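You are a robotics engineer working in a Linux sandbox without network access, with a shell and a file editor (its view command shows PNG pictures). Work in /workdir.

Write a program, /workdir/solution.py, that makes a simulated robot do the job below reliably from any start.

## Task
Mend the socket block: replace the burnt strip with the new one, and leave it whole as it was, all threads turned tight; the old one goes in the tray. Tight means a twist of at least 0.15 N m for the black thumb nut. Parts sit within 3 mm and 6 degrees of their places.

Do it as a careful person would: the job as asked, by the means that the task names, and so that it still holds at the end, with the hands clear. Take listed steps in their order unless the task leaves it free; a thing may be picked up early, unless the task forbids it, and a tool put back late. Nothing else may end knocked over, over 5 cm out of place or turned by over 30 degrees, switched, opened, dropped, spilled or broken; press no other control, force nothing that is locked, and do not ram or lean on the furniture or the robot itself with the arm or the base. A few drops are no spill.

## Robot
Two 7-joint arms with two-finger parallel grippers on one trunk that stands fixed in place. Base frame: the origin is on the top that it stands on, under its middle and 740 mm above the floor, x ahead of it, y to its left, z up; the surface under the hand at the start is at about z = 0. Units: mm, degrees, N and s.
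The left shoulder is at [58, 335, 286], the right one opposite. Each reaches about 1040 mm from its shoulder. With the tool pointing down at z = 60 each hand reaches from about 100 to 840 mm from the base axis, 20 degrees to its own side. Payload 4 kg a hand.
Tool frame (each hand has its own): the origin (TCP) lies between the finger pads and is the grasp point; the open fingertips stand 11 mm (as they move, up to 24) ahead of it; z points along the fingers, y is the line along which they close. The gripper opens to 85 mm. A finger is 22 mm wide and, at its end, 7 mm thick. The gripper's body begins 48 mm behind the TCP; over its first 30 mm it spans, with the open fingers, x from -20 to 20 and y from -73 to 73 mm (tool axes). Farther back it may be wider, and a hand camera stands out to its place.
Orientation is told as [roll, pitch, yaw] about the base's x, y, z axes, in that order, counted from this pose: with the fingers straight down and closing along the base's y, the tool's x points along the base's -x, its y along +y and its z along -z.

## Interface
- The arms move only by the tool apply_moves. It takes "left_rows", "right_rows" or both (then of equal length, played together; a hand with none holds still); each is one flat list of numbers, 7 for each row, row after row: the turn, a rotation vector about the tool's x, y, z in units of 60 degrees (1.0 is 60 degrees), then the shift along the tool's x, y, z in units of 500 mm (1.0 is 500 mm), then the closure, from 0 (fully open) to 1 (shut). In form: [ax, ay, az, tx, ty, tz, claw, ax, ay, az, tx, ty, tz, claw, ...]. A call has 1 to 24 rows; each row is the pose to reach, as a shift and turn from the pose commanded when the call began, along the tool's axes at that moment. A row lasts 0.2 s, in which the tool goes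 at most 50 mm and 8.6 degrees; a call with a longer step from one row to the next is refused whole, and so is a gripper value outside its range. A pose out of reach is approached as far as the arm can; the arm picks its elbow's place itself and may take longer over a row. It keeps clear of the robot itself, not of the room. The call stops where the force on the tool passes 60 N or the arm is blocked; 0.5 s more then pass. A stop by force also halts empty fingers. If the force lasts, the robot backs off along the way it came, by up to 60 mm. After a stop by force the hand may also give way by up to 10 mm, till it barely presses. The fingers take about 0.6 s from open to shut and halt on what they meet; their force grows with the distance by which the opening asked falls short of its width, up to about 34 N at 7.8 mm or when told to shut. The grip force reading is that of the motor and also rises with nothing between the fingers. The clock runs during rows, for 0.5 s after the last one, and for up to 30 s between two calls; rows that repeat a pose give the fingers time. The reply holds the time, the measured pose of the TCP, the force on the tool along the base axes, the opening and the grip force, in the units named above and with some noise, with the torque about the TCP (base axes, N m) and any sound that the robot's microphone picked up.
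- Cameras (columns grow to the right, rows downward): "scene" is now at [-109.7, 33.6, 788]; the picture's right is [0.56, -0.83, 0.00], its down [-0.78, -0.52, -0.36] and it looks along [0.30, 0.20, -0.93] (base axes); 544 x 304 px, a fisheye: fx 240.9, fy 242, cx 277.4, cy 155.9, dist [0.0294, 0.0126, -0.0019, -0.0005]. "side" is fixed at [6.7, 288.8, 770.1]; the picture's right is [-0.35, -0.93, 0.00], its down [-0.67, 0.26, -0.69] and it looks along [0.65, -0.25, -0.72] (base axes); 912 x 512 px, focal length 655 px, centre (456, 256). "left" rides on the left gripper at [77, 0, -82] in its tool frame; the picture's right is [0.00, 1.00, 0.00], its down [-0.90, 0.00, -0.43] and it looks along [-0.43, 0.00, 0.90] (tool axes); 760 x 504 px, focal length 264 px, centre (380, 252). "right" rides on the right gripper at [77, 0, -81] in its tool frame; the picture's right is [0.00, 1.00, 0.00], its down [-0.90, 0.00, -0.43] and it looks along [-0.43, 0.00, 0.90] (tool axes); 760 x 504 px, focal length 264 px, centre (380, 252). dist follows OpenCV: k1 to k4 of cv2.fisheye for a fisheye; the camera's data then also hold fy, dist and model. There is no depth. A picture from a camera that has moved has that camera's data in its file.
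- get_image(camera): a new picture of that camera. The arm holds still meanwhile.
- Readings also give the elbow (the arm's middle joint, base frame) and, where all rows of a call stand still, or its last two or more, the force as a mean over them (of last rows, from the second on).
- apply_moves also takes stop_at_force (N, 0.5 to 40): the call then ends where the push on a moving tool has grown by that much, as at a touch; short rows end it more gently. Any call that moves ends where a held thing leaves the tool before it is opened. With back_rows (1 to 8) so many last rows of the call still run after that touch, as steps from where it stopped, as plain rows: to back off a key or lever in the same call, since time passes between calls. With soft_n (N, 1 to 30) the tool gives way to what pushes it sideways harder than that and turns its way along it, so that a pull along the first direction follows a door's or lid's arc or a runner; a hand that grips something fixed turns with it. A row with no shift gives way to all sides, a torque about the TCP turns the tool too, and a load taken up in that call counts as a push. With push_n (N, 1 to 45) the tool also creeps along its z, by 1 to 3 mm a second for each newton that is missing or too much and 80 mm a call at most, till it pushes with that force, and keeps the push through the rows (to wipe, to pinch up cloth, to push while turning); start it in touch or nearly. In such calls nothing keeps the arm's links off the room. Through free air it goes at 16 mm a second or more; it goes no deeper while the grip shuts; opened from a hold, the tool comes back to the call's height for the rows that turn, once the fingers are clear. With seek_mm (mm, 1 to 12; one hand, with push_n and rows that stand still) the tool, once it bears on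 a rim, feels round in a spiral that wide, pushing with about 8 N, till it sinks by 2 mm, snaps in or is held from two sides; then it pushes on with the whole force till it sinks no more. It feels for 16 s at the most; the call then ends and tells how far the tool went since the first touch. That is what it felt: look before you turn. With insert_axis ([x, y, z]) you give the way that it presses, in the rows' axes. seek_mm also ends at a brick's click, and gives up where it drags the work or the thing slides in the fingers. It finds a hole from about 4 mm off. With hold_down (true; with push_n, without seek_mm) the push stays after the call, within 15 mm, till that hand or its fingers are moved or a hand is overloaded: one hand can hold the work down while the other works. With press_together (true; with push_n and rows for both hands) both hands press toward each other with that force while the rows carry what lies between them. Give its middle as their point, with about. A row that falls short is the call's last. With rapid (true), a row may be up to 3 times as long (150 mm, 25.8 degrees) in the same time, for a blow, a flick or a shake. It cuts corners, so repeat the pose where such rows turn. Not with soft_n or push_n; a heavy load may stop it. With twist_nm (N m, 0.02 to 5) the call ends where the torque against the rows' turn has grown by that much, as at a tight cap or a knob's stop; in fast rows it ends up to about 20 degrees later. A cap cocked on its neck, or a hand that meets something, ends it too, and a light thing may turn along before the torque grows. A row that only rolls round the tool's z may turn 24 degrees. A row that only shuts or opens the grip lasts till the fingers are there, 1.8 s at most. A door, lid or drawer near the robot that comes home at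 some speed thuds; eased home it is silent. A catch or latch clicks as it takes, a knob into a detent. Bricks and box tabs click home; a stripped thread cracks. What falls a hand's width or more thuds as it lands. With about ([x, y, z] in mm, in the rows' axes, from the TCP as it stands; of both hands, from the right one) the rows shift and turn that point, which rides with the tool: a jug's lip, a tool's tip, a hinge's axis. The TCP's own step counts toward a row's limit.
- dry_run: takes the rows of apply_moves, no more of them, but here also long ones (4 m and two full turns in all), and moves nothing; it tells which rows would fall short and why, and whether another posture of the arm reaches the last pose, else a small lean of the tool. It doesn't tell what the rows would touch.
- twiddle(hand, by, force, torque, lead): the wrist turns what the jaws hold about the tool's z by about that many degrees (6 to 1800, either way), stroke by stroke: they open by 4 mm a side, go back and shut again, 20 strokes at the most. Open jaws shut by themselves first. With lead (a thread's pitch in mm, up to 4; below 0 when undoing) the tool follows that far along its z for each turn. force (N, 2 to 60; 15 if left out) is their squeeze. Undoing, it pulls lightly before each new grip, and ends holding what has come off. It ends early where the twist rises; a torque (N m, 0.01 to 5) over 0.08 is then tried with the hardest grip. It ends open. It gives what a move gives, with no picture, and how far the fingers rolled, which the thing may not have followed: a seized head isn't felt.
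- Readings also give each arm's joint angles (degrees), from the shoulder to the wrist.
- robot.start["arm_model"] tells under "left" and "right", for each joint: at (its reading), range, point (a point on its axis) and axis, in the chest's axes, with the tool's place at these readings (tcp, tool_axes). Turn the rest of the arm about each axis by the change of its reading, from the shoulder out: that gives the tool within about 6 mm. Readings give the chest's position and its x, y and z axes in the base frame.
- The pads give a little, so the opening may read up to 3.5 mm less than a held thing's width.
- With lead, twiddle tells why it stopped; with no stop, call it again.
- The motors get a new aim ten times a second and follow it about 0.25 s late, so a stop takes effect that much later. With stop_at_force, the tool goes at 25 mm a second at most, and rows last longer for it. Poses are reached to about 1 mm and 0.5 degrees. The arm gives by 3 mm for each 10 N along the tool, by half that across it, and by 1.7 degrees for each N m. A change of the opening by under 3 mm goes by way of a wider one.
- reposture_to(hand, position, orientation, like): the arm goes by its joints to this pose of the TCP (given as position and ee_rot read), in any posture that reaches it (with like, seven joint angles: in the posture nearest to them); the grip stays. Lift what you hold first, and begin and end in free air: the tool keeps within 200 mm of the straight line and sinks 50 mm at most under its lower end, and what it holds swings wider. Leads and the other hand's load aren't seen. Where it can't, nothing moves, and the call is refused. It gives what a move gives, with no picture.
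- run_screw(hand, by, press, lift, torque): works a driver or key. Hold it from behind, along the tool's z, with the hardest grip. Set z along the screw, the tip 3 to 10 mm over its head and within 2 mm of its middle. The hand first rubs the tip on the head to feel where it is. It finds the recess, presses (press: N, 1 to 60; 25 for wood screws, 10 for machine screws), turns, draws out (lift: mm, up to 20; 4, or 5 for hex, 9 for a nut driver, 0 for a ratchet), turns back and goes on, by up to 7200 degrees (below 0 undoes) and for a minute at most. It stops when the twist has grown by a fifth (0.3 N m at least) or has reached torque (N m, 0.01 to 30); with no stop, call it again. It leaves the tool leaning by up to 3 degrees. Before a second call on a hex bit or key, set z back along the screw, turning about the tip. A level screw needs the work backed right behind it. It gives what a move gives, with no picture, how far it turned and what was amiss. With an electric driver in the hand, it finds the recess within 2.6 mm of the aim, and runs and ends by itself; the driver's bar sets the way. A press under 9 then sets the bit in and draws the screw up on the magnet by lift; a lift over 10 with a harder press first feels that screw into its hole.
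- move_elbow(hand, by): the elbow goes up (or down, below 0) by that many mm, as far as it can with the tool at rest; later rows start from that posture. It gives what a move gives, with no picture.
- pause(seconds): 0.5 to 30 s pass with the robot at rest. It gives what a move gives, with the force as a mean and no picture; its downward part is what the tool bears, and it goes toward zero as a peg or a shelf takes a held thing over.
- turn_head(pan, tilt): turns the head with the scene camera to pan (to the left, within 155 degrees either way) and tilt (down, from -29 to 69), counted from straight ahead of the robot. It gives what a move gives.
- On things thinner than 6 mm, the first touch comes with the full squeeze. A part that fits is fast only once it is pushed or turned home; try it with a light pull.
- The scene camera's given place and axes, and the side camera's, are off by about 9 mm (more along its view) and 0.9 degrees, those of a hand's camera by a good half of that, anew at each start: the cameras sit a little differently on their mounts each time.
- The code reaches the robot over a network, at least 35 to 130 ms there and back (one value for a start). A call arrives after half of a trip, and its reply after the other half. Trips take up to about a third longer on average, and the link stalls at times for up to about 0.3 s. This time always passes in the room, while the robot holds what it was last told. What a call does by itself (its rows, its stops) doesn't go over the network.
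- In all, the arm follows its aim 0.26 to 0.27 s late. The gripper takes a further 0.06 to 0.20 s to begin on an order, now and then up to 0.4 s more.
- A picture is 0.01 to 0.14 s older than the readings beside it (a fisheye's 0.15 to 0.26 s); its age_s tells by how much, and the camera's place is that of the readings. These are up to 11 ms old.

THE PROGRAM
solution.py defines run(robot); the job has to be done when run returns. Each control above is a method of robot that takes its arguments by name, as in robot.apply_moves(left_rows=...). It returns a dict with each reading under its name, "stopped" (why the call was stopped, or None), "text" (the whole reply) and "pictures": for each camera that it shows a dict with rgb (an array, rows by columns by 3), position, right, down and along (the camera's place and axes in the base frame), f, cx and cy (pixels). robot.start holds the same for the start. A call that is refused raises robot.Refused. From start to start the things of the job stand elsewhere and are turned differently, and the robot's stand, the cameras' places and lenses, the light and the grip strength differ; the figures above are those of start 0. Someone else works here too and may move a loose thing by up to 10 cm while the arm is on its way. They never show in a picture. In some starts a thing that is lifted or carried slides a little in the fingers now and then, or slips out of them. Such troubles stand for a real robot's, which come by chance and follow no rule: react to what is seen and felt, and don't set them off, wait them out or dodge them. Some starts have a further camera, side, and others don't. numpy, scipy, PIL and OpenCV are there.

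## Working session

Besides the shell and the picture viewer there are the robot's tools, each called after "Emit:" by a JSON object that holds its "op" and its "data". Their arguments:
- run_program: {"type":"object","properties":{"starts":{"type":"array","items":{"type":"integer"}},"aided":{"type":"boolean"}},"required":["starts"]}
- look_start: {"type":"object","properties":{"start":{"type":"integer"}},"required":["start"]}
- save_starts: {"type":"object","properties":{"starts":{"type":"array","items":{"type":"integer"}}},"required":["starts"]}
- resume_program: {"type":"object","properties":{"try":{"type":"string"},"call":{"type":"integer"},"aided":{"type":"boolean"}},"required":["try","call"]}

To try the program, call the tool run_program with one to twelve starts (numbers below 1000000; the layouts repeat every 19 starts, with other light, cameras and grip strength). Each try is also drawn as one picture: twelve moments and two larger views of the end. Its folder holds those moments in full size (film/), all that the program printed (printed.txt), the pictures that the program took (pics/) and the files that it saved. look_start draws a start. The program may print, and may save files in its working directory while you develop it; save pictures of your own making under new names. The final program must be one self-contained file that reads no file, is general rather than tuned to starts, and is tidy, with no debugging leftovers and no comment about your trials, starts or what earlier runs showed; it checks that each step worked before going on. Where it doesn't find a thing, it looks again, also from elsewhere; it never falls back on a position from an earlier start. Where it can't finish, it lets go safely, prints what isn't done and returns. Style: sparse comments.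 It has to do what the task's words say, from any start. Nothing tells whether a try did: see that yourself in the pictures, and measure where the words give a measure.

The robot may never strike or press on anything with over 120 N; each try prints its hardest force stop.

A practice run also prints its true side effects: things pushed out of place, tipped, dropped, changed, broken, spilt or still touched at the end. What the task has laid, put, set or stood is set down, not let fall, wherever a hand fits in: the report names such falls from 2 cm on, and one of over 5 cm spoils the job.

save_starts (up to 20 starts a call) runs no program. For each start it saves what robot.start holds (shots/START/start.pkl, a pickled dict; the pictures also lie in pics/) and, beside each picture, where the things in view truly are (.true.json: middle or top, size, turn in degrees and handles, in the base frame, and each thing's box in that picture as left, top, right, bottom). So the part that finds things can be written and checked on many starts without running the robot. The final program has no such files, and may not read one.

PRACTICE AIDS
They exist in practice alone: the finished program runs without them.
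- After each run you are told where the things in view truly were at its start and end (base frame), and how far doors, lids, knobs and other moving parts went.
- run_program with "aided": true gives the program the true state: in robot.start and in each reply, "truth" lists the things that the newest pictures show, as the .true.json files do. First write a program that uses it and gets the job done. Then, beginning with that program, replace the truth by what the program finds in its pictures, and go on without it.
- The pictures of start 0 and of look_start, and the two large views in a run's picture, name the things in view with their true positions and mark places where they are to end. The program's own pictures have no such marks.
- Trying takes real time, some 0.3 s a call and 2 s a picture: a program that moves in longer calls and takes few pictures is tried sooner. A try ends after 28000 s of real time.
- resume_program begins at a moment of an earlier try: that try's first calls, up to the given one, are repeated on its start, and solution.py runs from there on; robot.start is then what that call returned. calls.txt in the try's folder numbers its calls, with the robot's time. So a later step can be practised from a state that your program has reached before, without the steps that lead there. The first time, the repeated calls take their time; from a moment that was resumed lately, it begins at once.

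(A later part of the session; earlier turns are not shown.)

```bash
cd /workdir; sed -n 1,560p src/d_job.py
```

```text
# ---------------------------------------------------------------- moving about

class Mover:
    def __init__(self, robot):
        self.rig = Rig(robot)
        self.worker, self.helper = self.rig.arms
        self.solids = {'table': Solid(box(6000, 6000, 0, -100), 0)}
        self.parts, self.load, self.block, self.wall = [], None, None, None
        self.chance = np.random.default_rng(0)

    def obstacles(self, without=()):
        parts = [part for part in self.parts if part.pose and part not in (*without, self.load)]
        return ([solid for name, solid in self.solids.items() if name not in without]
                + [Solid(part.pose.at(wall)) for part in parts for wall in part.kind.walls])

    def gap(self, arm, q, solids, load=None):
        balls = arm.balls(q, arm.opening or arm.width)
        if load is not None:
            balls = np.vstack([balls, placed(arm.forward(q)[0], load)])
        other = self.rig.other(arm)
        gaps = [solid.gap(balls) for solid in solids] + [apart(balls, other.balls(other.q, other.width)) - 8]
        return -1e3 if arm is self.helper and self.wall.gap(balls) < 0 else min(gaps)

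    def passes(self, arm, postures, solids, load=None, margin=6., ends=()):
        """Whether the arm keeps the margin all along, or as much of it as it has at the given ends."""
        if not postures:
            return False
        margin = min([margin] + [self.gap(arm, postures[end], solids) - 1.5 for end in ends])
        return all(self.gap(arm, q, solids, load) >= margin for q in postures)

    def posture(self, arm, pose, solids=None, margin=0.):
        solids = self.obstacles() if solids is None else solids
        for swivel in (0, -20, 20, -40, 40):
            q = arm.solve(pose, swivel)
            if q is not None and self.gap(arm, q, solids) >= margin:
                return q
        return None

    def travel(self, arm, pose, goal=None):
        """Takes the empty hand to a pose in free air: in straight lines if it can, else by its joints."""
        solids = self.obstacles()
        goal = self.posture(arm, pose, solids) if goal is None else goal
        if goal is None:
            raise Barred(f'the {arm.side} arm has no room for a pose')

        def raised(start):
            return start.moved(UP * max(0, 120 - start.p[2]))
        for stops in ([pose], [raised(arm.aim), raised(pose), pose]):
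            postures = arm.trace(arm.q, [arm.aim, *through([arm.aim, *stops], 15, 6)])
            if postures and np.abs(postures[-1] - goal).max() < 40 and self.passes(arm, postures, solids, ends=(0, -1)):
                for stop in stops:
                    if norm(stop.p - arm.aim.p) > 1 or stop is pose:
                        arm.go(stop)
                return
        leave, swings = self.detour(arm, pose, goal, solids)
        arm.go(leave)
        for q in swings:
            arm.swing(q)
        arm.go(pose, 25)

    def detour(self, arm, pose, goal, solids):
        """A pose to draw back to, and postures to swing through from there to a clear approach of the goal."""
        def clear(a, b):
            # A swing that strays too far from the straight line would be replanned by the robot, blind to the room.
            postures = list(np.linspace(a, b, 2 + int(np.abs(b - a).max() / 2)))
            path = np.array([arm.forward(q)[0].p for q in postures[::3] + [b]])
            stray = norm(path[:, None] - np.linspace(path[0], path[-1], 20)).min(1).max()
            sink = path[[0, -1], 2].min() - path[:, 2].min()
            return stray < 185 and sink < 40 and self.passes(arm, postures, solids, margin=20)
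        firsts, lasts = trees = [[(away, [q]) for away, q in self.exits(arm, *end, solids)]
                                 for end in ((arm.aim, arm.q), (pose, goal))]
        for (_, last), (leave, first) in product(lasts, firsts):
            if clear(*first, *last):
                return leave, last
        folded = self.resting(arm, goal)
        blends = self.chance.dirichlet((1, 1, 1), 100) @ np.array([folded, arm.q, goal])
        for via in (folded, *self.chance.normal(blends, 15)):
            if arm.leeway(via) < 0 or arm.forward(via)[0].p[2] < 150:
                continue
            first, last = links = [next((way for way in tree if clear(via, way[1][-1])), None) for tree in trees]
            if first and last:
                return first[0], [*first[1][1:], via, *last[1][::-1]]
            for tree, link in zip(trees, links):
                if link and len(tree) < 15:
                    tree.append((link[0], [*link[1], via]))
        raise Barred(f'the {arm.side} arm has no clear way')

    def exits(self, arm, pose, q, solids):
        """Poses that a clear, straight move up and inward leads to, with their postures."""
        outward, sideways = arm.wrist(pose) * (1, 1, 0), self.block.R[:, 1] * np.sign(self.block.local(pose.p)[1])
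        for up, aside in ((0, 0), (60, 0), (130, 0), (60, 40), (130, 70)):
            back = outward / norm(outward) * np.clip(norm(outward) - 660, 0, up / 3)
            away = pose.moved(UP * up - back - sideways * aside)
            postures = arm.trace(q, [pose] + between(pose, away, 15))
            if self.passes(arm, postures, solids, ends=(0,)):
                yield away, postures[-1]

    def resting(self, arm, q):
        """A folded posture, high up and turned a little inward of the block's line."""
        inward = -np.sign(self.block.local(arm.shoulder)[1] - self.block.local(self.rig.other(arm).shoulder)[1])
        turn = (self.block.heading + 7 * inward) * arm.axes[0, 2]
        return np.array([turn, 4, 0, 70, 0, 106, np.clip(q[6], -140, 140)])

    def rest(self, arm):
        q = self.resting(arm, arm.q)
        if np.abs(arm.q - q).max() > 3:
            self.travel(arm, arm.forward(q)[0], q)

    def back_off(self, arm, by=45.):
        level = abs(arm.aim.R[2, 1]) < .5
        for way in (UP * by, UP * by * .7 - arm.aim.R[:, 2] * by, -arm.aim.R[:, 2] * by):
            if level and arm.trace(arm.q, between(arm.aim, arm.aim.moved(way), 10)):
                break
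        arm.shift(way, 20)


# ---------------------------------------------------------------- keeping track of the things

class Finder(Mover):
    def __init__(self, robot):
        super().__init__(robot)
        self.eyes = Eyes(self.rig)
        self.nuts = [Part(NUT, (u, 0, COVER_TOP)) for u in STUDS]
        self.outlets = [Part(OUTLET, seat) for seat in SEATS]
        self.cover = Part(COVER, (0, 0, BASE_TOP))
        self.burnt = Part(BURNT, (0, CHANNEL, BASE_TOP), SCRAP)
        self.new = Part(NEW, (0, CHANNEL, BASE_TOP), ROLLED)
        self.tray = Part(TRAY, (0, 0, 0))
        self.parts = [*self.nuts, *self.outlets, self.cover, self.burnt, self.new, self.tray]
        self.candidates = (guess for shots in self.glimpses() for guess in rough_blocks(shots))
        self.survey, self.bare = [], None

    def glimpses(self):
        yield list(self.eyes.first.values())
        for pan in (0, 45, -45):
            self.rig.call('turn_head', pan=pan, tilt=55)
            yield [self.eyes.picture('scene'), *map(self.eyes.shoot, self.rig.arms)]

    def share_work(self):
        self.worker, self.helper = sorted(self.rig.arms, key=lambda arm: norm(arm.shoulder - self.block.p))
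        # The room beyond the helper's shoulder is unknown, so that arm stays on this side of it.
        outer = self.block.local(self.helper.shoulder)[1]
        self.wall = Solid(self.block.at(box(6000, 200, 2000) + ACROSS * (outer + np.sign(outer) * 175)), 0)
        self.wall.margin = min(0, self.wall.gap(self.helper.balls(self.helper.q, 85)) - 5)
        self.helper.shift(UP * max(0, 400 - self.helper.pose.p[2]))
        self.rest(self.helper)

    def find_block(self):
        guess = next(self.candidates, None)
        if guess is None:
            raise Stuck('the socket block does not show')
        self.block = guess
        self.solids['unseen'] = Solid(self.block.at(box(900, 900, 80)))
        self.share_work()

        def glance(place, heading, lean):
            self.travel(self.worker, self.block @ Pose(place, tool(heading, lean)))
            return self.eyes.shoot(self.worker)
        wide = [glance((-150, 40, 260), 0, 20), glance((20, 30, 230), -10, 35)]
        block = find(BLOCK, wide[1:], self.block, 100, ways=LEVELLED)
        if block is None:
            raise Setback('the socket block is not where it seemed to be')
        self.block = flat(block.p * (1, 1, 0), block.heading)
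        close = [glance(*view) for view in (((-10, 0, 120), 0, 20), ((0, 20, 110), -80, 0),
                                            ((-20, 0, 110), 0, 0), ((0, -20, 110), 80, 0))]
        self.survey = wide + close
        self.move_block(self.eyes.calibrate(self.worker, self.survey, self.block))
        for part in (*self.nuts, *self.outlets, self.cover, self.burnt):
            part.pose, part.steady = self.block @ part.home, True

    def look_round(self):
        leaflet = find_leaflet(self.survey, self.block)
        if leaflet:
            self.eyes.hidden['leaflet'] = LEAFLET.corners, leaflet
            self.solids['leaflet'] = Solid(leaflet.at(LEAFLET.corners), 8)
            for shot in self.survey:
                shot.hide(LEAFLET.corners, leaflet, 6)
        else:
            self.solids['leaflet'] = Solid(self.block.at(box(600, 200, 265) + ACROSS * (BOARD[0, 1] - 140)))
        self.solids.pop('unseen', None)
        self.bare = bare_wood(self.survey, self.block)
        self.search(self.tray, self.block.at((BOARD[0, 0] / 2, BOARD[:, 1].mean(), 0)))
        self.search(self.new, self.block.at((BOARD[1, 0] / 2, BOARD[:, 1].mean(), 0)), self.survey[1::-1])

    def move_block(self, block):
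        """Takes note of the block's pose; what sits on it goes along."""
        for part in self.parts:
            if part.pose and self.on_block(part):
                part.pose = block @ self.block.inverse() @ part.pose
        self.block = block

        self.solids['board'] = Solid(block.at(box(*(BOARD[1] - BOARD[0]), BOARD_TOP) + (*BOARD.mean(0), 0)), 0)
        self.solids.update({name: Solid(block.at(box(*size) + (u, v, 0))) for name, (size, u, v) in FIXTURES.items()})

    def on_block(self, part):
        u, v, z = self.block.local(part.pose.p)
        return abs(u) < 150 and abs(v) < 29 and z > BASE_TOP - 4

    def seated(self, part, pose):
        return norm(pose.p - self.block.at(part.home.p)) < 8

    def at_home(self, part, pose=None):
        off = (self.block @ part.home).inverse() @ (pose or part.pose)
        top = off.p[2] + abs(off.R[2, 0]) * part.kind.size[0] / 2
        high = {COVER: 7, BURNT: 8, NEW: 3.5}.get(part.kind, 2.5)
        askew = max(off.tilt, abs(wrap(off.heading, part.kind.period)))
        return part.kind is part.lies[0] and norm(off.p[:2]) < 3 and -4 < top < high and askew < 8

    def check_block(self):
        kind = BLOCK if all(map(self.at_home, self.outlets)) else BASE
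        for distance in (240, 320, 240):
            shot = self.view(self.block.at(UP * BASE_TOP), distance, self.block.heading, (17, 35, 0))
            block = find(kind, [shot], self.block, 150)
            if block is not None:
                shift = norm(block.p - self.block.p)
                self.move_block(block)
                if shift < 15 and distance < 300:
                    return
        raise Setback(f'the {kind.name} does not show well')

    def view(self, point, distance, heading=None, leans=(0, 17, 35, 50, 65), aside=0):
        """Takes a picture from where the worker's camera sees the point clear of the fingers."""
        arm = self.worker
        if arm.opening < 85:
            arm.grip(85.)
        azimuth = arm.azimuth(point)
        headings = [azimuth, azimuth - 30, azimuth + 30] if heading is None else [heading, azimuth]
        for back, heading, lean, side in product((distance, distance + 70), headings, leans, {aside, -aside}):
            R = tool(heading, lean)
            ray = R @ spin(-ACROSS * (17 if distance < 200 else 24)) @ UP
            pose = Pose(point - ray * back - R @ (77, side, -82), R)
            q = self.posture(arm, pose, margin=15)
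            if q is not None:
                with suppress(Barred):
                    self.travel(arm, pose, q)
                    return self.eyes.shoot(arm)
        raise Barred('there is no place to look from')

    def look_at(self, kind, pose, aside=0):
        top, turn = pose.at(UP * kind.size[2]), wrap(pose.heading - self.block.heading, 180)
        if not kind.long:
            return self.view(top, 165, self.block.heading, aside=aside)
        return self.view(top, 240, self.block.heading + turn * (abs(turn) < 40), (17, 35, 50, 65, 0), aside)

    def others(self, part):
        return [other.pose for other in self.parts if other.kind is part.kind and other is not part]

    def study(self, part, guess):
        """Looks for the part next to the guess from two sides, which tell its height too. True if it is there."""
        kind, others, guess = part.kind, self.others(part), part.kind.upright(guess)
        shots = [self.look_at(kind, guess)]
        level = (find(lie, shots, guess, 60, others, TILTED if kind.long else LEVELLED) for lie in part.lies)
        rough = next(filter(None, level), None) or find_tipped(kind, shots, guess.p, 60, others, .6)
        if rough is None:
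            return False
        rough = kind.upright(rough)
        if norm((rough.p - guess.p)[:2]) > 30:
            shots = [self.look_at(kind, rough)]
        pose = self.measure(part, [*shots, self.look_at(kind, rough, 60)], rough)
        if pose is None or kind.among(pose, others):
            part.kind = kind
            return False
        part.pose, part.steady = pose, True
        return True

    def measure(self, part, shots, rough):
        """The part's pose in these shots: at home, level on table or board, or however else it lies; or None."""
        part.kind = part.lies[0]
        pose, sure = confirm(part.kind, shots, rough, TILTED if part.kind.long else LEVELLED)
        if sure < .8 or not self.at_home(part, pose):
            fits = [(lie, *confirm(lie, shots, flat(rough.p, rough.heading), TILTED)) for lie in part.lies[1:]]
            fits = [(part.kind, pose, sure), *[entry for entry in fits if entry[2] > .8]]
            part.kind, pose, sure = max(fits, key=lambda entry: explained(entry[0].marks[0], shots, entry[1]))
        kind = part.kind

        def resting(z):
            return confirm(kind, shots, flat((*pose.p[:2], self.block.p[2] + z), pose.heading))[0]
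        if sure < (.85 if kind is NUT else .68) or not -6 < pose.p[2] < 70:
            pose = None
        elif self.at_home(part, pose):
            return resting(part.home.p[2])
        elif kind is not part.lies[0] and self.seated(part, pose):
            return flat(self.block.at(part.home.p + ACROSS), pose.heading)
        floor = BOARD_TOP * (board_inset(self.block, (pose or rough).p) > 0)
< truncated lines 285-306 >
...< 45 and not kind.among(pose, others)
                        if likely and self.study(part, pose):
                            return
                pose = find_tipped(kind, [shot], middle, 260, others, .55)
                if pose and self.study(part, pose):
                    return
        raise Setback(f'the {kind.name} does not show anywhere')

    def confirmed(self, part, shot, within):
        """The part's pose in the shot if it is that near to where it should be; else None."""
        pose, sure = confirm(part.kind, [shot], part.pose)
        corners = box(*part.kind.size) if part.kind is not NUT else np.zeros((1, 3))
        near = norm(pose.at(corners) - part.pose.at(corners)).max() < within
        return pose if near and sure > (.65 if part.pose.tilt < 1 else .5) else None

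    def locate(self, part):
        pose = part.steady and self.confirmed(part, self.look_at(part.kind, part.pose), 5)
        if pose:
            part.pose = pose
        elif not self.study(part, part.pose):
            self.search(part, part.pose.p)


# ---------------------------------------------------------------- taking and putting

class Handler(Finder):
    def __init__(self, robot):
        super().__init__(robot)
        self.carrier = self.held = self.holding = None
        self.tried = []

    def floor(self, points):
        """The height of the one bare, level surface under all these points, or None."""
        inset = board_inset(self.block, points)
        if not self.bare(points).all():
            return None
        return BOARD_TOP if inset.min() > 4 else 0. if inset.max() < -4 else None

    def spot(self, part, spare=24, farthest=715):
        """Where the part is put aside: the tray, or the nearest bare place that the hand reaches well."""
        if part is self.burnt:
            part.spot = self.tray.pose @ Pose(UP * TRAY_FLOOR)
        if part.spot:
            return part.spot
        kind = part.kind
        lean = self.plan_strokes(part)[0] if kind is NUT else 0
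        taken = self.obstacles(('table', 'board', part))
        taken += [other.solid(other.spot) for other in self.parts if other.spot and other is not part]
        length, width = kind.size[0] + spare, max(kind.size[1] + spare, kind.opening + 30)
        room = np.array([(x, y, 8, 4) for x in np.linspace(-length / 2, length / 2, int(length // 10) + 1)
                         for y in np.linspace(-width / 2, width / 2, int(width // 10) + 1)])
        side = np.sign(self.block.local(self.worker.shoulder)[1])

        def cost(place):
            return norm(place - part.home.p[:2]) + 150 * (place[1] * side < 80)
        for u, v in sorted(product(range(-300, 301, 10), range(-300, 301, 10)), key=cost):
            spot = self.block @ flat((u, v, 0))
            z = self.floor(spot.at(room[:, :3]))
            if z is None:
                continue
            spot = spot.moved(UP * z)
            reach = norm(self.worker.wrist(pinch(spot.p, self.usual_heading(kind, spot.p), lean, 20, kind.held)))
            if 290 < reach < farthest and all(solid.gap(placed(spot, room)) > 0 for solid in taken):
                part.spot = spot
                return spot
        raise Setback(f'there is no room to put down the {kind.name}')

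    def parked(self, part):
        return norm(part.pose.p - self.spot(part).p) < 12 and part.pose.tilt < 6

    def usual_heading(self, kind, point):
        return self.worker.azimuth(point) if kind is NUT else self.block.heading

    def tool_for(self, kind, held, target, heading=None):
        """The tool pose that brings the held part to the target, by the symmetry nearest to the heading."""
        pose = target @ held.inverse()
        turn = wrap((self.usual_heading(kind, target.p) if heading is None else heading) - facing(pose))
        return pose.turned(turn - wrap(turn, kind.period), target.p)

    def choose_grip(self, part, pose, target, leans=(0, 12), slack=0.):
        kind, arm = part.kind, self.worker
        solids, clear = ([], part.lies[0].clear) if self.seated(part, pose) else (self.obstacles((part,)), kind.clear)
        usual = self.usual_heading(kind, pose.p)
        headings = [usual + off for off in (0, -30, 30, -60, 60, 90)] if kind is NUT else \
            sorted((pose.heading, pose.heading + 180), key=lambda h: abs(wrap(h - usual)))
        for lean, heading in product(leans, headings):
            for point in sorted(pose.at(np.outer(kind.grips, AHEAD)), key=lambda p: norm(p - arm.shoulder)):
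                grip = pinch(point, heading, lean, clear, kind.held)
                there = self.tool_for(kind, grip.inverse() @ pose, target)
                outward = arm.wrist(grip) / norm(arm.wrist(grip)) * slack
                if (abs(wrap(heading - arm.azimuth(point))) < 125
                        and room_to_shut(grip, kind.opening, kind.held, solids) > 0
                        and all(arm.solve(end.moved(UP * up)) is not None
                                for end in (grip.moved(outward), there) for up in (0, 45))):
                    return grip, point
        return None

    def reach_for(self, arm, part, grip, opening, away=UP * 45, goal=None):
        arm.opening = opening
        self.travel(arm, grip.moved(away), goal)
        arm.settle(grip.moved(away * .4), 1.)
        if not self.confirmed(part, self.eyes.shoot(arm), 5 if arm is self.worker else 15):
            part.steady = False
            raise Setback(f'the {part.kind.name} is no longer where it was')
        self.descend(arm, part, grip)

    def descend(self, arm, part, grip):
        if not arm.go(arm.corrected(grip), 5, stop_at_force=8):
            if norm(arm.pose.p - grip.p) > 1:
                arm.go(arm.corrected(grip))
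        elif norm(arm.pose.p - grip.p) > 2.5:
            part.steady = False
            raise Setback('the fingers met something on their way down')

    def close_on(self, arm, part, point, spare=4):
        arm.grip(0.)
        part.steady = False
        if not part.kind.fills(arm.width, spare):
            raise Setback(f'the fingers did not close on the {part.kind.name}')
        self.note_hold(arm, part, point)

    def note_hold(self, arm, part, point):
        """The pads square the part up and centre it."""
        across = arm.pose.R[:, 1]
        pose = part.kind.squared(part.pose, across, point)
        pose = pose.moved(across * (across @ (arm.pose.p - pose.p)))
        self.carrier, self.load, self.held = arm, part, arm.pose.inverse() @ pose

    def opening_for(self, part):
        """Beside the channel the fingers have less room."""
        narrow = 22. if part.kind is part.lies[0] else 25.
        return narrow if part.kind.thin and self.on_block(part) else part.kind.opening

    def take(self, part, target, leans=(0, 12)):
        choice = (part.kind.long or part.pose.tilt < 1) and self.choose_grip(part, part.pose, target, leans)
        if not choice:
            self.rescue(part)
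            raise Setback(f'the {part.kind.name} lay awkwardly')
        self.reach_for(self.worker, part, choice[0], self.opening_for(part))
        self.close_on(self.worker, part, choice[1])

    def untried(self, grip):
        return not any(norm(grip.p - old.p) < 15 and norm(rotvec(grip.R.T @ old.R)) < 12 for old in self.tried)

    def awkward_grips(self, part):
        """Pinches that fit round the part however it lies: their cost, pose, lean and opening."""
        kind, arm, pose = part.kind, self.worker, part.pose
        solids, things = self.obstacles((part,)), self.obstacles((part, 'table', 'board'))
        body = pose.at(kind.balls[:, :3])
        holds = [(along, 22, 3 if kind.thin else kind.clear) for along in (0, -.28, .28)]
        # Close beside the base, a strip can only be nipped by its upper edge.
        holds += [(along, 15, NEW.clear) for along in (-.45, -.18, .18, .45) if kind.thin]
        skews, turns = (0,) if kind.long else (0, -18, 18), range(0, 360, max(kind.sides, 30))
        for turn, skew, lean, (along, spare, lowest) in product(turns, skews, (0, 20, -20, 40, 68), holds):
            across = pose.turned(skew).R @ spin(UP * turn)[:, 1]
            heading, opening = bearing(across) - 90, np.ptp(body @ across) + spare
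            astray = abs(wrap(heading - arm.azimuth(pose.p)))
            point = flat(kind.foot(pose), heading).at(AHEAD * along * kind.size[0])
            for clear in np.arange(lowest, 40, 3) if astray < 125 and abs(across[2]) < .5 else ():
                grip = pinch(point, heading, lean, clear, kind.held)
                if room_to_shut(grip, opening, kind.held, solids) > 0:
                    x, _, z = grip.local(body).T
                    bite = np.mean((np.abs(x) < 12) & (z < tip_ahead(kind.held) + 1))
                    if bite * kind.size[0] > 7 and self.untried(grip) and arm.reaches(grip.moved(UP * 45)):
                        room = min(5, room_to_shut(grip, opening, kind.held, things))
                        cost = abs(lean) / 4 + 20 * abs(along) + 40 * abs(across[2]) + 2 * abs(skew) + astray / 20
                        yield cost - room - spare - 20 * bite, grip, lean, opening
                    break

    def plan_rescue(self, part):
        """A pinch, and the tool pose that stands the part on its spot as nearly upright as the hand can lean."""
        kind, arm, solids, options = part.kind, self.worker, self.obstacles((part,)), []
        spot = self.spot(part)
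        for cost, grip, lean, opening in self.awkward_grips(part):
            upright = lean - 30 - wrap(angle_about(-grip.R[:, 1], part.pose.R[:, 2], UP) - 30)
            options += [(cost + (last - upright) ** 2 / 60 + abs(last) / 20, grip, last, opening)
                        for last in {np.clip(upright, -most, 66) for most in range(28, 61, 4)} | {lean}]
        for _, grip, last, opening in sorted(options, key=lambda option: option[0]):
            arm.opening = opening
            held = grip.inverse() @ kind.squared(part.pose, grip.R[:, 1], kind.foot(part.pose))
            q = self.posture(arm, grip, solids, -2)
            rise = q is not None and arm.trace(q, between(grip, grip.moved(UP * 45), 15))
            ends = [Pose(spot.p, tool(spot.heading + turn, last)) for turn in range(0, 360, max(kind.sides, 30))]
            ends = [end.moved(spot.p - kind.foot(end @ held)) for end in ends if rise]
            for end in sorted(ends, key=lambda end: abs(wrap(facing(end) - facing(grip)))
                              + 2 * abs(wrap((end @ held).heading - spot.heading, kind.period))):
                if (all(solid.gap(placed(end, hand_balls(opening))) > -4 * (solid.margin == 0) for solid in solids)
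                        and self.lowest_way(arm, q, grip, end, placed(held, kind.balls), solids, 10)):
                    return grip, rise[-1], opening, end
        return None

    def drag(self, part):
        """Draws a part that no pinch fits round, or one end of it, toward more room with the shut fingers on top."""
        arm, kind, things, options = self.worker, part.kind, self.obstacles(('table', 'board', part)), []
        for along in np.multiply(kind.size[0], (-.42, .42) if kind.long else (0,)):
            balls = placed(part.pose, kind.balls[np.abs(kind.balls[:, 0] - along) < 30])
            top = pinch(np.r_[balls[:, :2].mean(0), balls[:, 2].max() + 4], self.block.heading, 0, 0, 0)
            if arm.solve(top) is not None and room_to_shut(top, 0, 0, things) > -4:
                for shift in 35 * spin(np.outer(np.arange(0, 360, 15) + part.pose.heading, UP))[:, :, 0]:
                    swept = np.vstack([balls + (*shift * share, 0) for share in (.3, .6, 1)])
                    gaps = np.min([solid.gaps(swept) for solid in things], axis=0)
                    room = np.minimum(gaps, 20).mean() + min(0, gaps.min())
                    options.append((room + self.chance.random(), top, shift))
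        self.tried.clear()
        if not options:
            raise Setback(f'the hand can not get at the {kind.name}')
        _, top, shift = max(options, key=lambda option: option[0])
        arm.opening, part.steady = 0., False
        self.travel(arm, top.moved(UP * 45))
        arm.settle(top.moved(UP * 16), 1.)
        if arm.go(arm.corrected(top.moved(-UP * 20)), 2, stop_at_force=2) and arm.pose.p[2] < top.p[2] + 6:
            arm.push(between(arm.aim, arm.aim.moved(shift), 4), 4)
            arm.aim = arm.pose
        self.back_off(arm)

    def rescue(self, part):
        """Puts a part that lies hemmed in or tipped over on a bare spot."""
        arm, usual, part.spot = self.worker, part.spot, None
        for spare, farthest in ((70 if part.pose.tilt > 60 else 24, 620), (24, 715)):
            with suppress(Setback):
                self.spot(part, spare, farthest)
        part.spot = part.spot or usual
        plan = self.plan_rescue(part)
        if plan is None:
            return self.drag(part)
        grip, above, opening, end = plan
        self.tried.append(grip)
        self.reach_for(arm, part, grip, opening, goal=above)
        self.close_on(arm, part, part.kind.foot(part.pose), max(4, opening - part.kind.held - 6))
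        self.set_down(arm, end)
        self.tried.clear()

    def lowest_way(self, arm, q, start, end, load, solids, jump=12):
        """The corners of the way that keeps the part in hand lowest, stepping over what lies between; or None."""
        bottoms = np.array([placed(pose, load)[:, 2].min() - 4 for pose in (start, end)])
        a, b = start.moved(-UP * bottoms[0]), end.moved(-UP * bottoms[1])
        aside = self.block.R[:, 1] * (self.block.R[:, 1] @ (b.p - a.p))
        balls = np.vstack([load, hand_balls(arm.opening or arm.width)]) + (0, 0, 0, 5)
        routes = []
        for stops in ([a, b], [a, a.moved(aside), b], [a, b.moved(-aside), b]):
            level = [a, *through(stops, 4, 2)]
            swept = np.array([placed(pose, balls) for pose in level])
            needed = np.max([solid.rise(swept) for solid in solids], axis=0)
            needed[[0, -1]] = np.maximum(needed[[0, -1]], bottoms + 6)
            needed = np.ceil(maximum_filter1d(needed, 3) / 9) * 9
            heights = np.minimum(np.maximum.accumulate(needed), np.maximum.accumulate(needed[::-1])[::-1])
            steps = np.diff(heights, prepend=0, append=0) != 0
            way = [pose.moved(UP * height) for pose, height, bend in zip(level, heights, steps[1:] | steps[:-1])
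                   if bend or norm(pose.p - stops[1].p) < .01]
            if heights.max() < 100:
                routes += [((heights + more).sum(), [pose.moved(UP * more) for pose in way]) for more in (0, 12, 30)]
        for _, way in sorted(routes, key=lambda route: route[0]):
            rise, across = between(start, way[0], 15), through(way, 12, 4)
            postures = all(map(arm.reaches, way)) and arm.trace(q, rise + across + between(way[-1], end, 15))
            if (postures and np.abs(np.diff(postures, axis=0)).max() < jump
```

```bash
cd /workdir; sed -n 283,310p src/d_job.py; echo ......; sed -n 560,830p src/d_job.py
```

```text
            return flat(self.block.at(part.home.p + ACROSS), pose.heading)
        floor = BOARD_TOP * (board_inset(self.block, (pose or rough).p) > 0)
        level, mark = pose and resting(floor), kind.marks[0]
        if pose and (pose.p[2] - level.p[2] < 2.5 and pose.tilt < 1.5
                     or kind in SCRAP and explained(mark, shots, level) > .975 * explained(mark, shots, pose)):
            pose = level
        else:
            pose = find_tipped(kind, shots, rough.p, 20, self.others(part)) or pose
        if pose and kind is NUT and pose.tilt < 45 and collar_up(shots, pose):
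            return pose @ Pose(UP * 17, spin(AHEAD * 180))
        return pose

    def search(self, part, near, shots=()):
        """Looks for the part in the given shots, then in new ones, ever farther from the point."""
        kind, near, others = part.kind, near * (1, 1, 0), self.others(part)
        places = sorted(self.block.at(list(product((-260, 0, 260), (-110, 140), [0]))), key=lambda p: norm(p - near))
        for source in (*shots, near, *places):
            with suppress(Barred):
                shot = source if isinstance(source, Shot) else self.view(source, 300)
                middle = shot.camera.p * (1, 1, 0) + UP * BOARD_TOP
                for lie in part.lies[:2]:
                    for guess in sightings(lie.looks, [shot], middle, 450, lie.step):
                        pose, sure = confirm(lie, [shot], guess, LEVELLED)
                        likely = sure > .55 and abs(pose.p[2] - 20) < 45 and not kind.among(pose, others)
                        if likely and self.study(part, pose):
                            return
                pose = find_tipped(kind, [shot], middle, 260, others, .55)
                if pose and self.study(part, pose):
......
            if (postures and np.abs(np.diff(postures, axis=0)).max() < jump
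                    and self.passes(arm, postures[len(rise):len(rise) + len(across)], solids, load, 3)):
                return way
        return None

    def carry(self, arm, end):
        """Lifts the held part and carries it low, to above where the tool pose puts it."""
        way = self.lowest_way(arm, arm.q, arm.pose, end, placed(self.held, self.load.kind.balls), self.obstacles())
        if way is None:
            raise Setback(f'there is no way to carry the {self.load.kind.name}')
        if not self.comes_free(arm):
            self.let_go(arm)
            raise Setback('a part does not come free')
        for corner in (arm.corrected(way[0]), *way[1:]):
            arm.go(corner, 25 if abs(corner.p[2] - arm.aim.p[2]) < 2 else 10)
            self.still_held(arm)

    def comes_free(self, arm):
        """Lifts the grip a little, or more while the block is held down; if that stays a pull, it goes back."""
        start = arm.aim
        for _ in range(1 if self.holding is None else 3):
            arm.shift(UP * 5, 2, rest=3)
            if arm.force[2] > -1.8:
                return True
        arm.go(start, 2)
        return False

    def still_held(self, arm):
        if not self.load.kind.fills(arm.width, 16):
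            raise Setback(f'the {self.load.kind.name} slipped out of the fingers')

    def check_hold(self, arm):
        """Looks whether the part has slid in the fingers, and takes note of it."""
        kind, shots, pose = self.load.kind, [self.eyes.shoot(arm)], arm.pose @ self.held
        fits = [fit(kind.marks, shots, pose.moved(-UP * down), TILTED if kind.long else SUNK) for down in (0, 7)]
        sure, seen = max(((agreement(kind.marks[0], shots, seen)[0], seen) for seen in fits), key=lambda pair: pair[0])
        slide = pose.inverse() @ seen
        if sure < .6 or norm(slide.p) > 12 or slide.tilt > 10:
            raise Setback(f'the {kind.name} does not sit well in the fingers')
        if norm(slide.p[::2]) > (3.5 if kind is NEW else 2) or slide.tilt > (2.5 if kind is NEW else 1.5):
            self.held = self.held @ Pose(slide.p * (1, 0, 1), spin(rotvec(slide.R) * ACROSS))

    def let_go(self, arm):
        part, self.load = self.load, None
        part.pose = arm.pose @ self.held
        arm.grip(max(self.opening_for(part), arm.width + 10))
        self.back_off(arm)

    def touch_down(self, arm, end, beyond, force):
        """Lowers the tool till it touches, slowly at the last; gives its height above the end pose."""
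        if arm.pose.p[2] < end.p[2] + 14 or not arm.go(arm.corrected(end.moved(UP * 10)), 5, stop_at_force=force):
            arm.go(arm.corrected(end.moved(-UP * beyond)), 2, stop_at_force=force)
        self.still_held(arm)
        return arm.pose.p[2] - end.p[2]

    def set_down(self, arm, end):
        part = self.load
        self.carry(arm, end)
        if not -8 < self.touch_down(arm, end, 10, 3) < 12:
            self.solids[f'doubt {len(self.solids)}'], part.spot = part.solid(end @ self.held), None
            raise Setback(f'the {part.kind.name} did not come down on a bare place')
        self.let_go(arm)

    def park(self, part):
        self.set_down(self.worker, self.tool_for(part.kind, self.held, self.spot(part)))
        part.pose = flat((*part.pose.p[:2], part.spot.p[2]), part.pose.heading)
        part.steady = True

    def put_in(self, end, mouth, force):
        """Brings the held part over its place, which it meets at the height of the mouth, and feels it in."""
        arm, kind, target, snaps = self.worker, self.load.kind, end @ self.held, self.rig.snaps
        self.carry(arm, end)
        if kind is not NUT:
            self.check_hold(arm)
        end = target @ self.held.inverse()
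        above = end.moved(UP * (mouth + 2.5))
        if arm.pose.p[2] > above.p[2] + 4:
            arm.settle(Pose((*end.p[:2], arm.pose.p[2]), end.R), .8)
            if arm.go(arm.corrected(above), 4, stop_at_force=force) and arm.pose.p[2] > above.p[2] + 4:
                raise Setback(f'the {kind.name} met something above its place')
        arm.settle(above, .5, 4)
        arm.go(arm.corrected(end.moved(-UP * 5)), 2, stop_at_force=force)
        feels = [dict(force=3, circle=circle) for circle in (1.5, 2.5, 2.5, 3.5)] if kind.long else \
            [dict(force=force), dict(force=10, seek_mm=3), dict(force=10, seek_mm=5)]
        height, slack = arm.pose.p[2], 1.
        while height > end.p[2] + slack and not (kind is OUTLET and self.rig.snaps > snaps):
            self.still_held(arm)
            if not feels:
                raise Setback(f'the {kind.name} does not go into its place')
            height, slack = arm.press(**feels.pop(0)), 2.
        self.still_held(arm)

    def hold_pose(self, u, heading, lean):
        z, width = (STUD_TOP - 11, 6) if u in STUDS else (OUTLET_TOP, 0)
        point = self.block.at((u + (0 if u in STUDS else -2), 0, z))
        return pinch(point, self.block.heading + heading, lean, 0, width, 180)

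    def plan_hold(self, u, outlet):
        """The helper's pose and posture on the block that leave the worker the most room."""
        worker, helper = self.worker, self.helper
        grip = pinch(outlet.pose.p, self.block.heading, 0, OUTLET.clear, OUTLET.held)
        there = self.tool_for(OUTLET, grip.inverse() @ outlet.pose, self.spot(outlet))
        postures = [worker.solve(pose) for pose in (grip, grip.moved(UP * 45), there.moved(UP * 45), there)]
        balls = np.vstack([worker.balls(q, OUTLET.opening) for q in postures if q is not None])
        solids = [self.solids['table'], self.solids['leaflet'], self.tray.solid()]
        options = []
        for heading, lean, swivel in product((-20, -10, 0, 10, 20), (30, 38), (-30, -15, 0, 15, 30)):
            pose = self.hold_pose(u, heading, lean)
            q = helper.solve(pose, swivel)
            if q is not None and helper.solve(pose.moved(UP * 30), swivel) is not None:
                own = helper.balls(q, 20)
                room = min(apart(own[:25], balls), 60) + min(apart(own, balls), 30)
                if min(solid.gap(own) for solid in solids) > 10 and self.wall.gap(own) > 0:
                    options.append((room - .05 * abs(swivel) - .05 * abs(heading), heading, lean, swivel))
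        if not options:
            raise Stuck('the other hand can not hold the block down')
        _, heading, lean, swivel = max(options)
        return self.hold_pose(u, heading, lean), swivel

    def hold_block(self, u, outlet):
        """The helper holds the block down, on an outlet or by a stud."""
        arm = self.helper
        pose, swivel = self.plan_hold(u, outlet)
        arm.grip(20. if u in STUDS else 0.)
        above = pose.moved(UP * 30)
        self.travel(arm, above, arm.solve(above, swivel))
        arm.settle(pose.moved(UP * 14), 1.)
        self.holding = u
        if u in STUDS:
            arm.go(arm.corrected(pose), 4, stop_at_force=5)
            arm.grip(0.)
            if not 2 < arm.width < 10:
                raise Setback('the other hand missed the stud')
        elif not arm.go(arm.corrected(pose.moved(-UP * 5)), 3, stop_at_force=3):
            raise Setback('the other hand did not find the block')
        arm.push([arm.aim] * 4, 12, hold_down=True)
        arm.aim = arm.pose

    def release_block(self):
        if self.holding is not None:
            if self.holding in STUDS:
                self.helper.grip(20.)
            self.holding = None
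            self.helper.shift(UP * 30 - self.helper.aim.R[:, 2] * 10, 15)

    def recover(self):
        """Frees both hands: what is held goes to its spot if it can, else straight down."""
        part, arm = self.load, self.carrier
        if part and arm is self.worker:
            with suppress(Setback):
                self.still_held(arm)
                self.park(part)
        if self.load:
            with suppress(Setback):
                self.still_held(arm)
                arm.shift(-UP * 100, 3, stop_at_force=3)
            self.let_go(arm)
            part.pose = flat((*part.pose.p[:2], min(part.pose.p[2], BOARD_TOP + 30 * self.on_block(part))),
                             part.pose.heading)
        self.release_block()
        for arm in self.rig.arms:
            if arm.pose.p[2] < 100:
                arm.grip(min(85, max(arm.opening, arm.width + 10)))
                self.back_off(arm)
        if self.block:
            self.rest(self.helper)


# ---------------------------------------------------------------- the job

class Job(Handler):
    def far_grips(self, strip):
        """Leaning pinches of the strip, the plainest first; a skew one swings it round as the fingers shut."""
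        solids, things = self.obstacles((self.new,)), self.obstacles(('table', 'board', self.new))
        kind, options = self.new.kind, []
        for arm, along, way, skew, lean in product(self.rig.arms, range(-84, 85, 12), (0, 180), range(-50, 51, 10),
                                                   (0, 20, 35, 45, 53, 60, 66)):
            point, heading = strip.at(AHEAD * along), strip.heading + way + skew
            astray = abs(wrap(heading - arm.azimuth(point)))
            if astray < 70 and abs(along) + 18 / np.cos(np.radians(skew)) + abs(skew) / 8 < 104:
                stretch = max(0, norm(arm.wrist(pinch(point, heading, lean, 3, kind.held))) - 700)
                cost = abs(skew) + .7 * lean + .2 * abs(along) + .3 * astray + .7 * stretch + 35 * (arm is self.helper)
                options.append((cost, arm, point, heading, lean, skew))
        for _, arm, point, heading, lean, skew in sorted(options, key=lambda option: option[0]):
            for clear, spare in ((3, 22), (7, 22), (3, 8), (NEW.clear, 7)):
                opening = min(80, kind.held + spare + 40 * np.tan(np.radians(abs(skew))))
                grip = pinch(point, heading, lean, clear, kind.held)
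                if arm.reaches(grip) and room_to_shut(grip, opening, kind.held, solids) > 0:
                    swept = np.vstack([placed(strip.turned(angle, point), kind.balls + (0, 0, 0, -2))
                                       for angle in np.linspace(0, skew, 6)[1:]])
                    if all(solid.gap(swept) > 0 for solid in things if skew):
                        yield arm, grip, point, opening, strip.turned(skew, point)
                    break

    def stages(self):
        """Places on the board for the strip; those from which it can be fitted cost least."""
        solids, home = self.obstacles(('table', 'board', self.new)), self.block @ self.new.home
        away, stages = norm(self.new.pose.p - self.worker.shoulder), []
        for u, v, heading in product(range(-120, 321, 40), range(-170, 61, 20), range(-90, 90, 15)):
            pose = self.block @ flat((u, v, BOARD_TOP), heading)
            balls = placed(pose, NEW.balls)
            if board_inset(self.block, balls[:, :3]).min() < 10 or min(solid.gap(balls) for solid in solids) < 18:
                continue
            distance = norm(pose.p - self.worker.shoulder)
            if self.choose_grip(self.new, pose, home, (0,), 12):
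                stages.append((.3 * abs(heading), pose))
            elif self.choose_grip(self.new, pose, home, slack=12):
                stages.append((50 + .3 * abs(heading), pose))
            elif distance < away - 60:
                stages.append((distance, pose))
        return stages

    def perches(self):
        """Poses on the parked cover from which the fallen strip tips toward its foot, the lower finger being free."""
        perches, kind = [], self.new.kind
        for u, heading, roll in product(range(-105, 106, 35), range(-90, 90, 15), ROLLED[kind]):
            pose = self.cover.pose @ flat((u, 0, COVER.size[2]), heading) @ Pose(np.zeros(3), spin(AHEAD * roll))
            perches.append((.3 * abs(heading), pose.moved(pose.p - kind.foot(pose))))
        return perches

    def plan_fetch(self, stages):
        solids, plans = self.obstacles((self.new,)), []
        for count, (arm, grip, point, opening, strip) in enumerate(self.far_grips(self.new.pose)):
            if count > 80 or len(plans) > 5:
                break
            away, arm.opening = UP * 35 - grip.R[:, 2] * 20, opening
            start = self.posture(arm, grip.moved(away), solids, 4)
            descent = start is not None and arm.trace(start, between(grip.moved(away), grip, 10))
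            if not self.untried(grip) or not descent or self.gap(arm, descent[-1], solids) < 0:
                continue
            held, arm.opening = grip.inverse() @ strip, self.new.kind.held
            load, ends, hand = placed(held, self.new.kind.balls), [], hand_balls(30)
            for cost, stage in stages:
                end = self.tool_for(NEW, held, stage, facing(grip))
                turn = abs(wrap(stage.heading - strip.heading, 180))
                ends.append((cost + .3 * norm(end.p - grip.p) + .5 * turn, end))
            ends = ((cost, end) for cost, end in sorted(ends, key=lambda entry: entry[0]) if arm.at_ease(end)
                    and all(solid.gap(placed(end, hand)) > 4 * (solid.margin > 0) for solid in solids))
            for _, (cost, end) in zip(range(12), ends):
                if self.lowest_way(arm, descent[-1], grip, end, load, solids, 8):
                    plans.append((cost, arm, grip, point, opening, away, start, end))
                    break
            if plans and plans[-1][0] < 400:
                break
        return min(plans, key=lambda plan: plan[0])[1:] if plans else None

    def move_strip(self, arm, grip, point, opening, away, start, end):
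        self.tried.append(grip)
        self.reach_for(arm, self.new, grip, opening, away, start)
        self.close_on(arm, self.new, point)
        self.set_down(arm, end)
        self.new.pose = flat(self.new.kind.foot(self.new.pose), self.new.pose.heading)
        self.rest(self.helper)

    def fetch_strip(self):
        """Brings the new strip to where the worker can take it, and the right way up once the cover is off."""
        for _ in range(6):
            rolled = self.new.kind in ROLLED and not self.on_block(self.cover)
            if rolled:
                self.locate(self.cover)
            elif self.choose_grip(self.new, self.new.pose, self.block @ self.new.home):
                return
            self.rest(self.worker)
            plan = rolled and self.plan_fetch(self.perches()) or self.plan_fetch(self.stages())
            if plan:
                self.move_strip(*plan)
            else:
                self.drag(self.new)
            self.locate(self.new)
        raise Setback('the new strip is still not ready to hand')
```

```bash
cd /workdir; sed -n 830,1091p src/d_job.py; cat dev/b3.py dev/b8.py
```

```text
    def lay_out(self):
        self.locate(self.new)
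        self.fetch_strip()
        small = [*self.outlets, *self.nuts]
        for order in ([*small, self.cover], [self.cover, *small]):
            for part in order:
                part.spot = None
            with suppress(Setback):
                return [self.spot(part) for part in order]
        raise Setback('there is no room to put the parts aside')

    def plan_strokes(self, nut):
        """The lean, middle heading and half sweep of the longest strokes that the arm can give the nut."""
        arm, point = self.worker, self.block.at(nut.home.p) + UP * 25
        middle, best = arm.azimuth(point), None
        for lean in (0, 20, 28):
            q = arm.solve(pinch(point, middle, lean, NUT.clear, NUT.held))
            for half in (150, 120, 90, 70, 60, 55, 50, 45, 40, 30) if q is not None else ():
                ways = [self.stroke(point, lean, middle, middle + side * half, 0, 8) for side in (-1, 1)]
                if all(self.passes(arm, arm.trace(q, way), [self.solids['leaflet']], margin=15) for way in ways):
                    best = (lean, middle, half) if best is None or half > best[2] + 15 else best
                    break
        if best is None:
            raise Stuck('a thumb nut is out of reach')
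        return best

    @staticmethod
    def stroke(point, lean, start, end, rise=0., step=None):
        n = max(1, int(np.ceil(abs(end - start) / (step or (8 if lean else 22)))))
        return [pinch(point + UP * rise * k / n, start + (end - start) * k / n, lean, NUT.clear, NUT.held)
                for k in range(1, n + 1)]

    def heading_near(self, middle):
        return middle + wrap(facing(self.worker.aim) - middle)

    def turn_to(self, point, lean, middle, heading, rise=0., step=None, **options):
        """Turns the hand round the nut's axis."""
        arm, now = self.worker, self.heading_near(middle)
        start = pinch(point, now, lean, NUT.clear, NUT.held)
        if norm(start.p - arm.aim.p) > .01 or norm(rotvec(start.R.T @ arm.aim.R)) > .01:
            arm.go(start, 10)
        return arm.play(self.stroke(point, lean, now, heading, rise, step), **options)

    def regrip(self, point, lean, middle, heading):
        if abs(self.heading_near(middle) - heading) > 2:
            self.worker.grip(NUT.opening)
            self.turn_to(point, lean, middle, heading)
        self.worker.grip(0.)
        if not NUT.fills(self.worker.width):
            raise Setback('the fingers lost the thumb nut')

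    def unscrew(self, nut):
        arm, point = self.worker, self.block.at(nut.home.p)
        lean, middle, half = self.plan_strokes(nut)
        start, end, lead = middle - half, middle + half, PITCH * half / 180
        risen = np.clip(nut.pose.p[2] - point[2] - 1, 0, THREAD)
        arm.opening, nut.steady = NUT.opening, False
        self.travel(arm, pinch(point + UP * 30, middle, lean, NUT.clear, NUT.held))
        self.turn_to(point + UP * 30, lean, middle, start)
        arm.settle(pinch(point + UP * (risen + 18), start, lean, NUT.clear, NUT.held), .8)
        self.descend(arm, nut, pinch(point + UP * risen, start, lean, NUT.clear, NUT.held))
        while risen < 2 * THREAD:
            here = point + UP * min(risen, THREAD)
            nut.pose = flat(here)
            self.regrip(here, lean, middle, start)
            self.turn_to(here, lean, middle, end, lead if lean and risen < THREAD else 0)
            risen += lead
            if risen > THREAD + .1:
                self.note_hold(arm, nut, here)
                if self.comes_free(arm):
                    self.turn_to(point + UP * (THREAD + 8), lean, middle, middle)
                    return
                self.load = None
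        raise Setback('a thumb nut does not come off')

    def tighten(self, point, lean, middle, half):
        """Turns the nut on in small steps from a fresh grip; gives the highest twist over three steps running."""
        arm, twists, best = self.worker, [], 0.
        self.regrip(point, lean, middle, middle + half)
        for pose in self.stroke(point, lean, middle + half, middle - half, step=4):
            arm.go(pose)
            twists.append(arm.torque[2] + np.cross(arm.pose.p - point, arm.force)[2] / 1000)
            best = max(best, sum(twists[-3:]) / 3)
            if best > FIRM:
                break
        return best

    def screw_on(self, nut, lean, middle, half):
        arm, point, left, twists = self.worker, self.block.at(nut.home.p), THREAD, []
        self.load, nut.pose = None, flat(point + UP * THREAD)
        while left > -THREAD:
            start = self.heading_near(middle)
            lead = PITCH * (start - middle + half) / 360
            met = self.turn_to(point + UP * max(left, 0), lean, middle, middle - half,
                               -lead if lean and left > 0 else 0, 5 if left - lead < .7 else None, twist_nm=.12)
            left -= PITCH * (start - self.heading_near(middle)) / 360
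            here = point + UP * max(left, 0)
            if met:
                twists.append(self.tighten(here, lean, middle, min(half, 45)))
                left -= PITCH / 6
            # A weak grip slips off the lobes before the nut is firm; then it has to be tight twice over.
            if max(twists, default=0) > FIRM or sum(twist > TIGHT for twist in twists) > 1:
                arm.grip(NUT.opening)
                self.back_off(arm)
                return
            self.regrip(here, lean, middle, middle + half)
        raise Setback('a thumb nut does not draw tight')

    def on_stud(self, nut):
        off = nut.pose.p - self.block.at(nut.home.p)
        return norm(off[:2]) < 8 and -5 < off[2] < THREAD + 3

    def remove(self, part):
        """Takes a thumb nut or the cover off the block and puts it aside."""
        self.check_block()
        self.locate(part)
        if not self.parked(part):
            if part.kind is NUT and self.on_stud(part):
                self.unscrew(part)
            else:
                self.take(part, self.spot(part))
            self.park(part)

    def remove_outlet(self, outlet):
        arm, last = self.worker, outlet is self.outlets[-1]
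        u = STUDS[-1] if last else OUTLETS[-1]
        if self.holding is None:
            self.check_block()
            self.locate(outlet)
            if self.parked(outlet):
                return
        if self.at_home(outlet) and self.holding != u:
            self.release_block()
            self.travel(arm, pinch(self.spot(outlet).p + UP * 60, self.block.heading, 0, 0, 40))
            self.hold_block(u, outlet)
        self.take(outlet, self.spot(outlet))
        self.park(outlet)
        if last:
            self.release_block()
            self.rest(self.helper)
            self.rig.snaps = 0

    def in_tray(self):
        ends = self.tray.pose.local(self.burnt.pose.at(box(*BURNT.size)))
        return np.all(np.abs(ends) < np.array(TRAY.size) / (2, 2, 1) + (0, 0, 3))

    def discard_strip(self):
        # The shade in the cover's windows would pass for the burnt strip's contacts.
        self.eyes.hidden['cover'] = box(*COVER.size), self.cover.pose
        self.locate(self.tray)
        self.check_block()
        self.locate(self.burnt)
        if not self.in_tray():
            target = self.spot(self.burnt)
            self.take(self.burnt, target)
            self.set_down(self.worker, self.tool_for(BURNT, self.held, target))
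            self.locate(self.burnt)
            self.locate(self.tray)
        if not self.in_tray():
            raise Setback('the burnt strip is not in the tray')
        del self.eyes.hidden['cover']

    def found_home(self, part):
        self.locate(part)
        if self.on_block(part) and not self.at_home(part):
            with suppress(Setback):
                self.check_block()
            part.steady = False
            self.locate(part)
        return self.at_home(part)

    def fit(self, part, mouth, force):
        if self.on_block(part) and self.found_home(part):
            return
        if self.on_block(part):
            self.take(part, self.spot(part))
            self.park(part)
        self.check_block()
        self.locate(part)
        if part is self.new:
            self.fetch_strip()
        target = self.block @ part.home
        self.take(part, target)
        self.put_in(self.tool_for(part.kind, self.held, target), mouth, force)
        self.let_go(self.worker)
        if not self.found_home(part):
            raise Setback(f'the {part.kind.name} is not in its place')

    def fit_nut(self, nut):
        self.check_block()
        lean, middle, half = self.plan_strokes(nut)
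        self.locate(nut)
        target = (self.block @ nut.home).moved(UP * THREAD)
        if self.on_stud(nut):
            self.unscrew(nut)
        else:
            self.take(nut, target, (lean,))
        self.put_in(self.tool_for(NUT, self.held, target, middle), 6, 6)
        self.screw_on(nut, lean, middle, half)
        nut.pose = self.block @ nut.home
        if not self.found_home(nut):
            raise Setback('a thumb nut is tight before it is down')

    def press_outlets(self):
        """Presses the outlets down, unless all have been heard to snap home and stay there."""
        arm = self.worker
        if self.rig.snaps < len(self.outlets):
            self.check_block()
            arm.grip(0.)
            for outlet in self.outlets:
                top = pinch(outlet.pose.at(UP * OUTLET.size[2]), self.block.heading, 0, 0, 0)
                self.travel(arm, top.moved(UP * 12))
                if not arm.go(arm.corrected(top.moved(-UP * 8)), 2, stop_at_force=3):
                    raise Setback('the fingers did not find an outlet')
                arm.press(12)
                arm.shift(UP * 20)
            self.rig.snaps = len(self.outlets)

    def steps(self):
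        ends = list(zip(('far', 'near'), self.nuts))
        places = list(zip(('far', 'middle', 'near'), self.outlets))
        return [('find the block', self.find_block),
                ('find the tray and the new strip', self.look_round),
                ('bring the new strip within reach', self.lay_out),
                *[(f'take off the {end} thumb nut', self.remove, nut) for end, nut in ends],
                ('take off the cover', self.remove, self.cover),
                *[(f'pull off the {place} outlet', self.remove_outlet, outlet) for place, outlet in places],
                ('put the burnt strip in the tray', self.discard_strip),
                ('fit the new strip', self.fit, self.new, 5, 5),
                *[(f'snap on the {place} outlet', self.fit, outlet, 6, 8) for place, outlet in places],
                ('put on the cover', self.fit, self.cover, 16, 5),
                ('see that the outlets are home', self.press_outlets),
                *[(f'screw the {end} thumb nut tight', self.fit_nut, nut) for end, nut in reversed(ends)],
                ('see that the outlets stayed home', self.press_outlets),
                ('take the hand away', lambda: self.rest(self.worker))]

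    def attempt(self, step, *arguments, tries=14):
        for _ in range(tries):
            try:
                return step(*arguments)
            except MISHAPS as mishap:
                print(f'Setback: {mishap}.')
                with suppress(*MISHAPS):
                    self.recover()
        raise Stuck('a step failed every time')


def run(robot):
    job = Job(robot)
    steps = job.steps()
    try:
        while steps:
            job.attempt(*steps[0][1:])
            steps.pop(0)
        print('The socket block is mended and the burnt strip is in the tray.')
    except Exception as reason:
        with suppress(Exception):
            job.recover()
            if job.block:
                job.rest(job.worker)
        print(f'Stopped: {reason}. Not done: {"; ".join(step[0] for step in steps)}.')
import sys,json,pickle,glob,numpy as np
from PIL import Image
src=''.join(open(f'/workdir/src/{f}.py').read() for f in ('a_core','b_parts','c_sight','d_job')); exec(src)
def load(run,skip=0):
    L=pickle.load(open(f'/workdir/runs/{run}/log.pkl','rb')); fs=sorted(glob.glob(f'/workdir/runs/{run}/pics/*.png'),key=lambda f:int(f.split('/')[-1].split('_')[0]))[-len(L):]
    out=[]
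    for l,f in zip(L,fs):
        p=json.load(open(f[:-4]+'.json')); p['rgb']=np.array(Image.open(f).convert('RGB')); s=Shot(p)
        s.camera=s.given@Pose(*l['mounts'][l['cam']]); P,R,q,w=l['arms'][l['cam']]
        for c in finger_hulls(w): s.hide(c,Pose(P,R))
        s.raw=p['rgb']; s.log=l; out.append(s)
    return out
if __name__=='__main__':
    S=load('048_start156'); rows=[]
    for i in (2,3):
        s=S[i]; print(s.log['tag']); B=flat(*s.log['block']); px=s.pixels(B.at([(-150,75,10),(150,75,10),(-150,-35,10),(150,-35,10)]))
        (x0,y0),(x1,y1)=px.min(0).astype(int),px.max(0).astype(int)
        r,g,b=np.moveaxis(s.rgb,2,0)
        ims=[np.clip(s.rgb/1.3,0,1)**.6]+[np.dstack([m]*3) for m in (s.colour('charred'),np.clip((b/r-.8)/.9,0,1),np.clip(g,0,1))]
        rows.append(np.hstack([cv2.resize(np.float32(m[y0:y1,x0:x1]),(300,780)) for m in ims]))
        for v in range(22,56,3):
            c,w=s.pixels(B.at((20,v,16))).round().astype(int); print(v,'g %.2f b/r %.2f'%(g[w,c],b[w,c]/r[w,c]),end=' | ')
        print()
    Image.fromarray(np.uint8(np.hstack(rows)*255)).resize((1600,520)).save('/tmp/m.png')
from b3 import *
import time
np.set_printoptions(precision=1,suppress=True)
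S=load(sys.argv[1])
for i in map(int,sys.argv[2:]):
    shots=S[i:i+2]; B=flat(*shots[0].log['block']); t=[t for t in shots[0].log['truth'] if 'burnt' in t['name']][0]
    c=B.local(t['centre']); print(i,'true',c,'yaw %.0f'%wrap(t['yaw']-B.heading,180),t['tilt'])
    guess=flat(np.r_[t['centre'][:2],10]+(5,-4,0),B.heading)
    for lie in (BURNT,*SCRAP):
        r=find(lie,shots[:1],guess,60,(),TILTED)
        if r is None: print('   ',lie.size,None); continue
        p,sure=confirm(lie,shots,r,TILTED); lv,s2=confirm(lie,shots,flat((*p.p[:2],10),p.heading))
        print('   ',lie.size,'rough',B.local(r.p),'%.0f'%r.tilt,'->',B.local(p.p),'h %.1f tilt %.1f sure %.2f expl %.0f'%(wrap(p.heading-B.heading,180),p.tilt,sure,explained(lie.marks[0],shots,p)),'| level',B.local(lv.p),'%.2f %.0f'%(s2,explained(lie.marks[0],shots,lv)))
```

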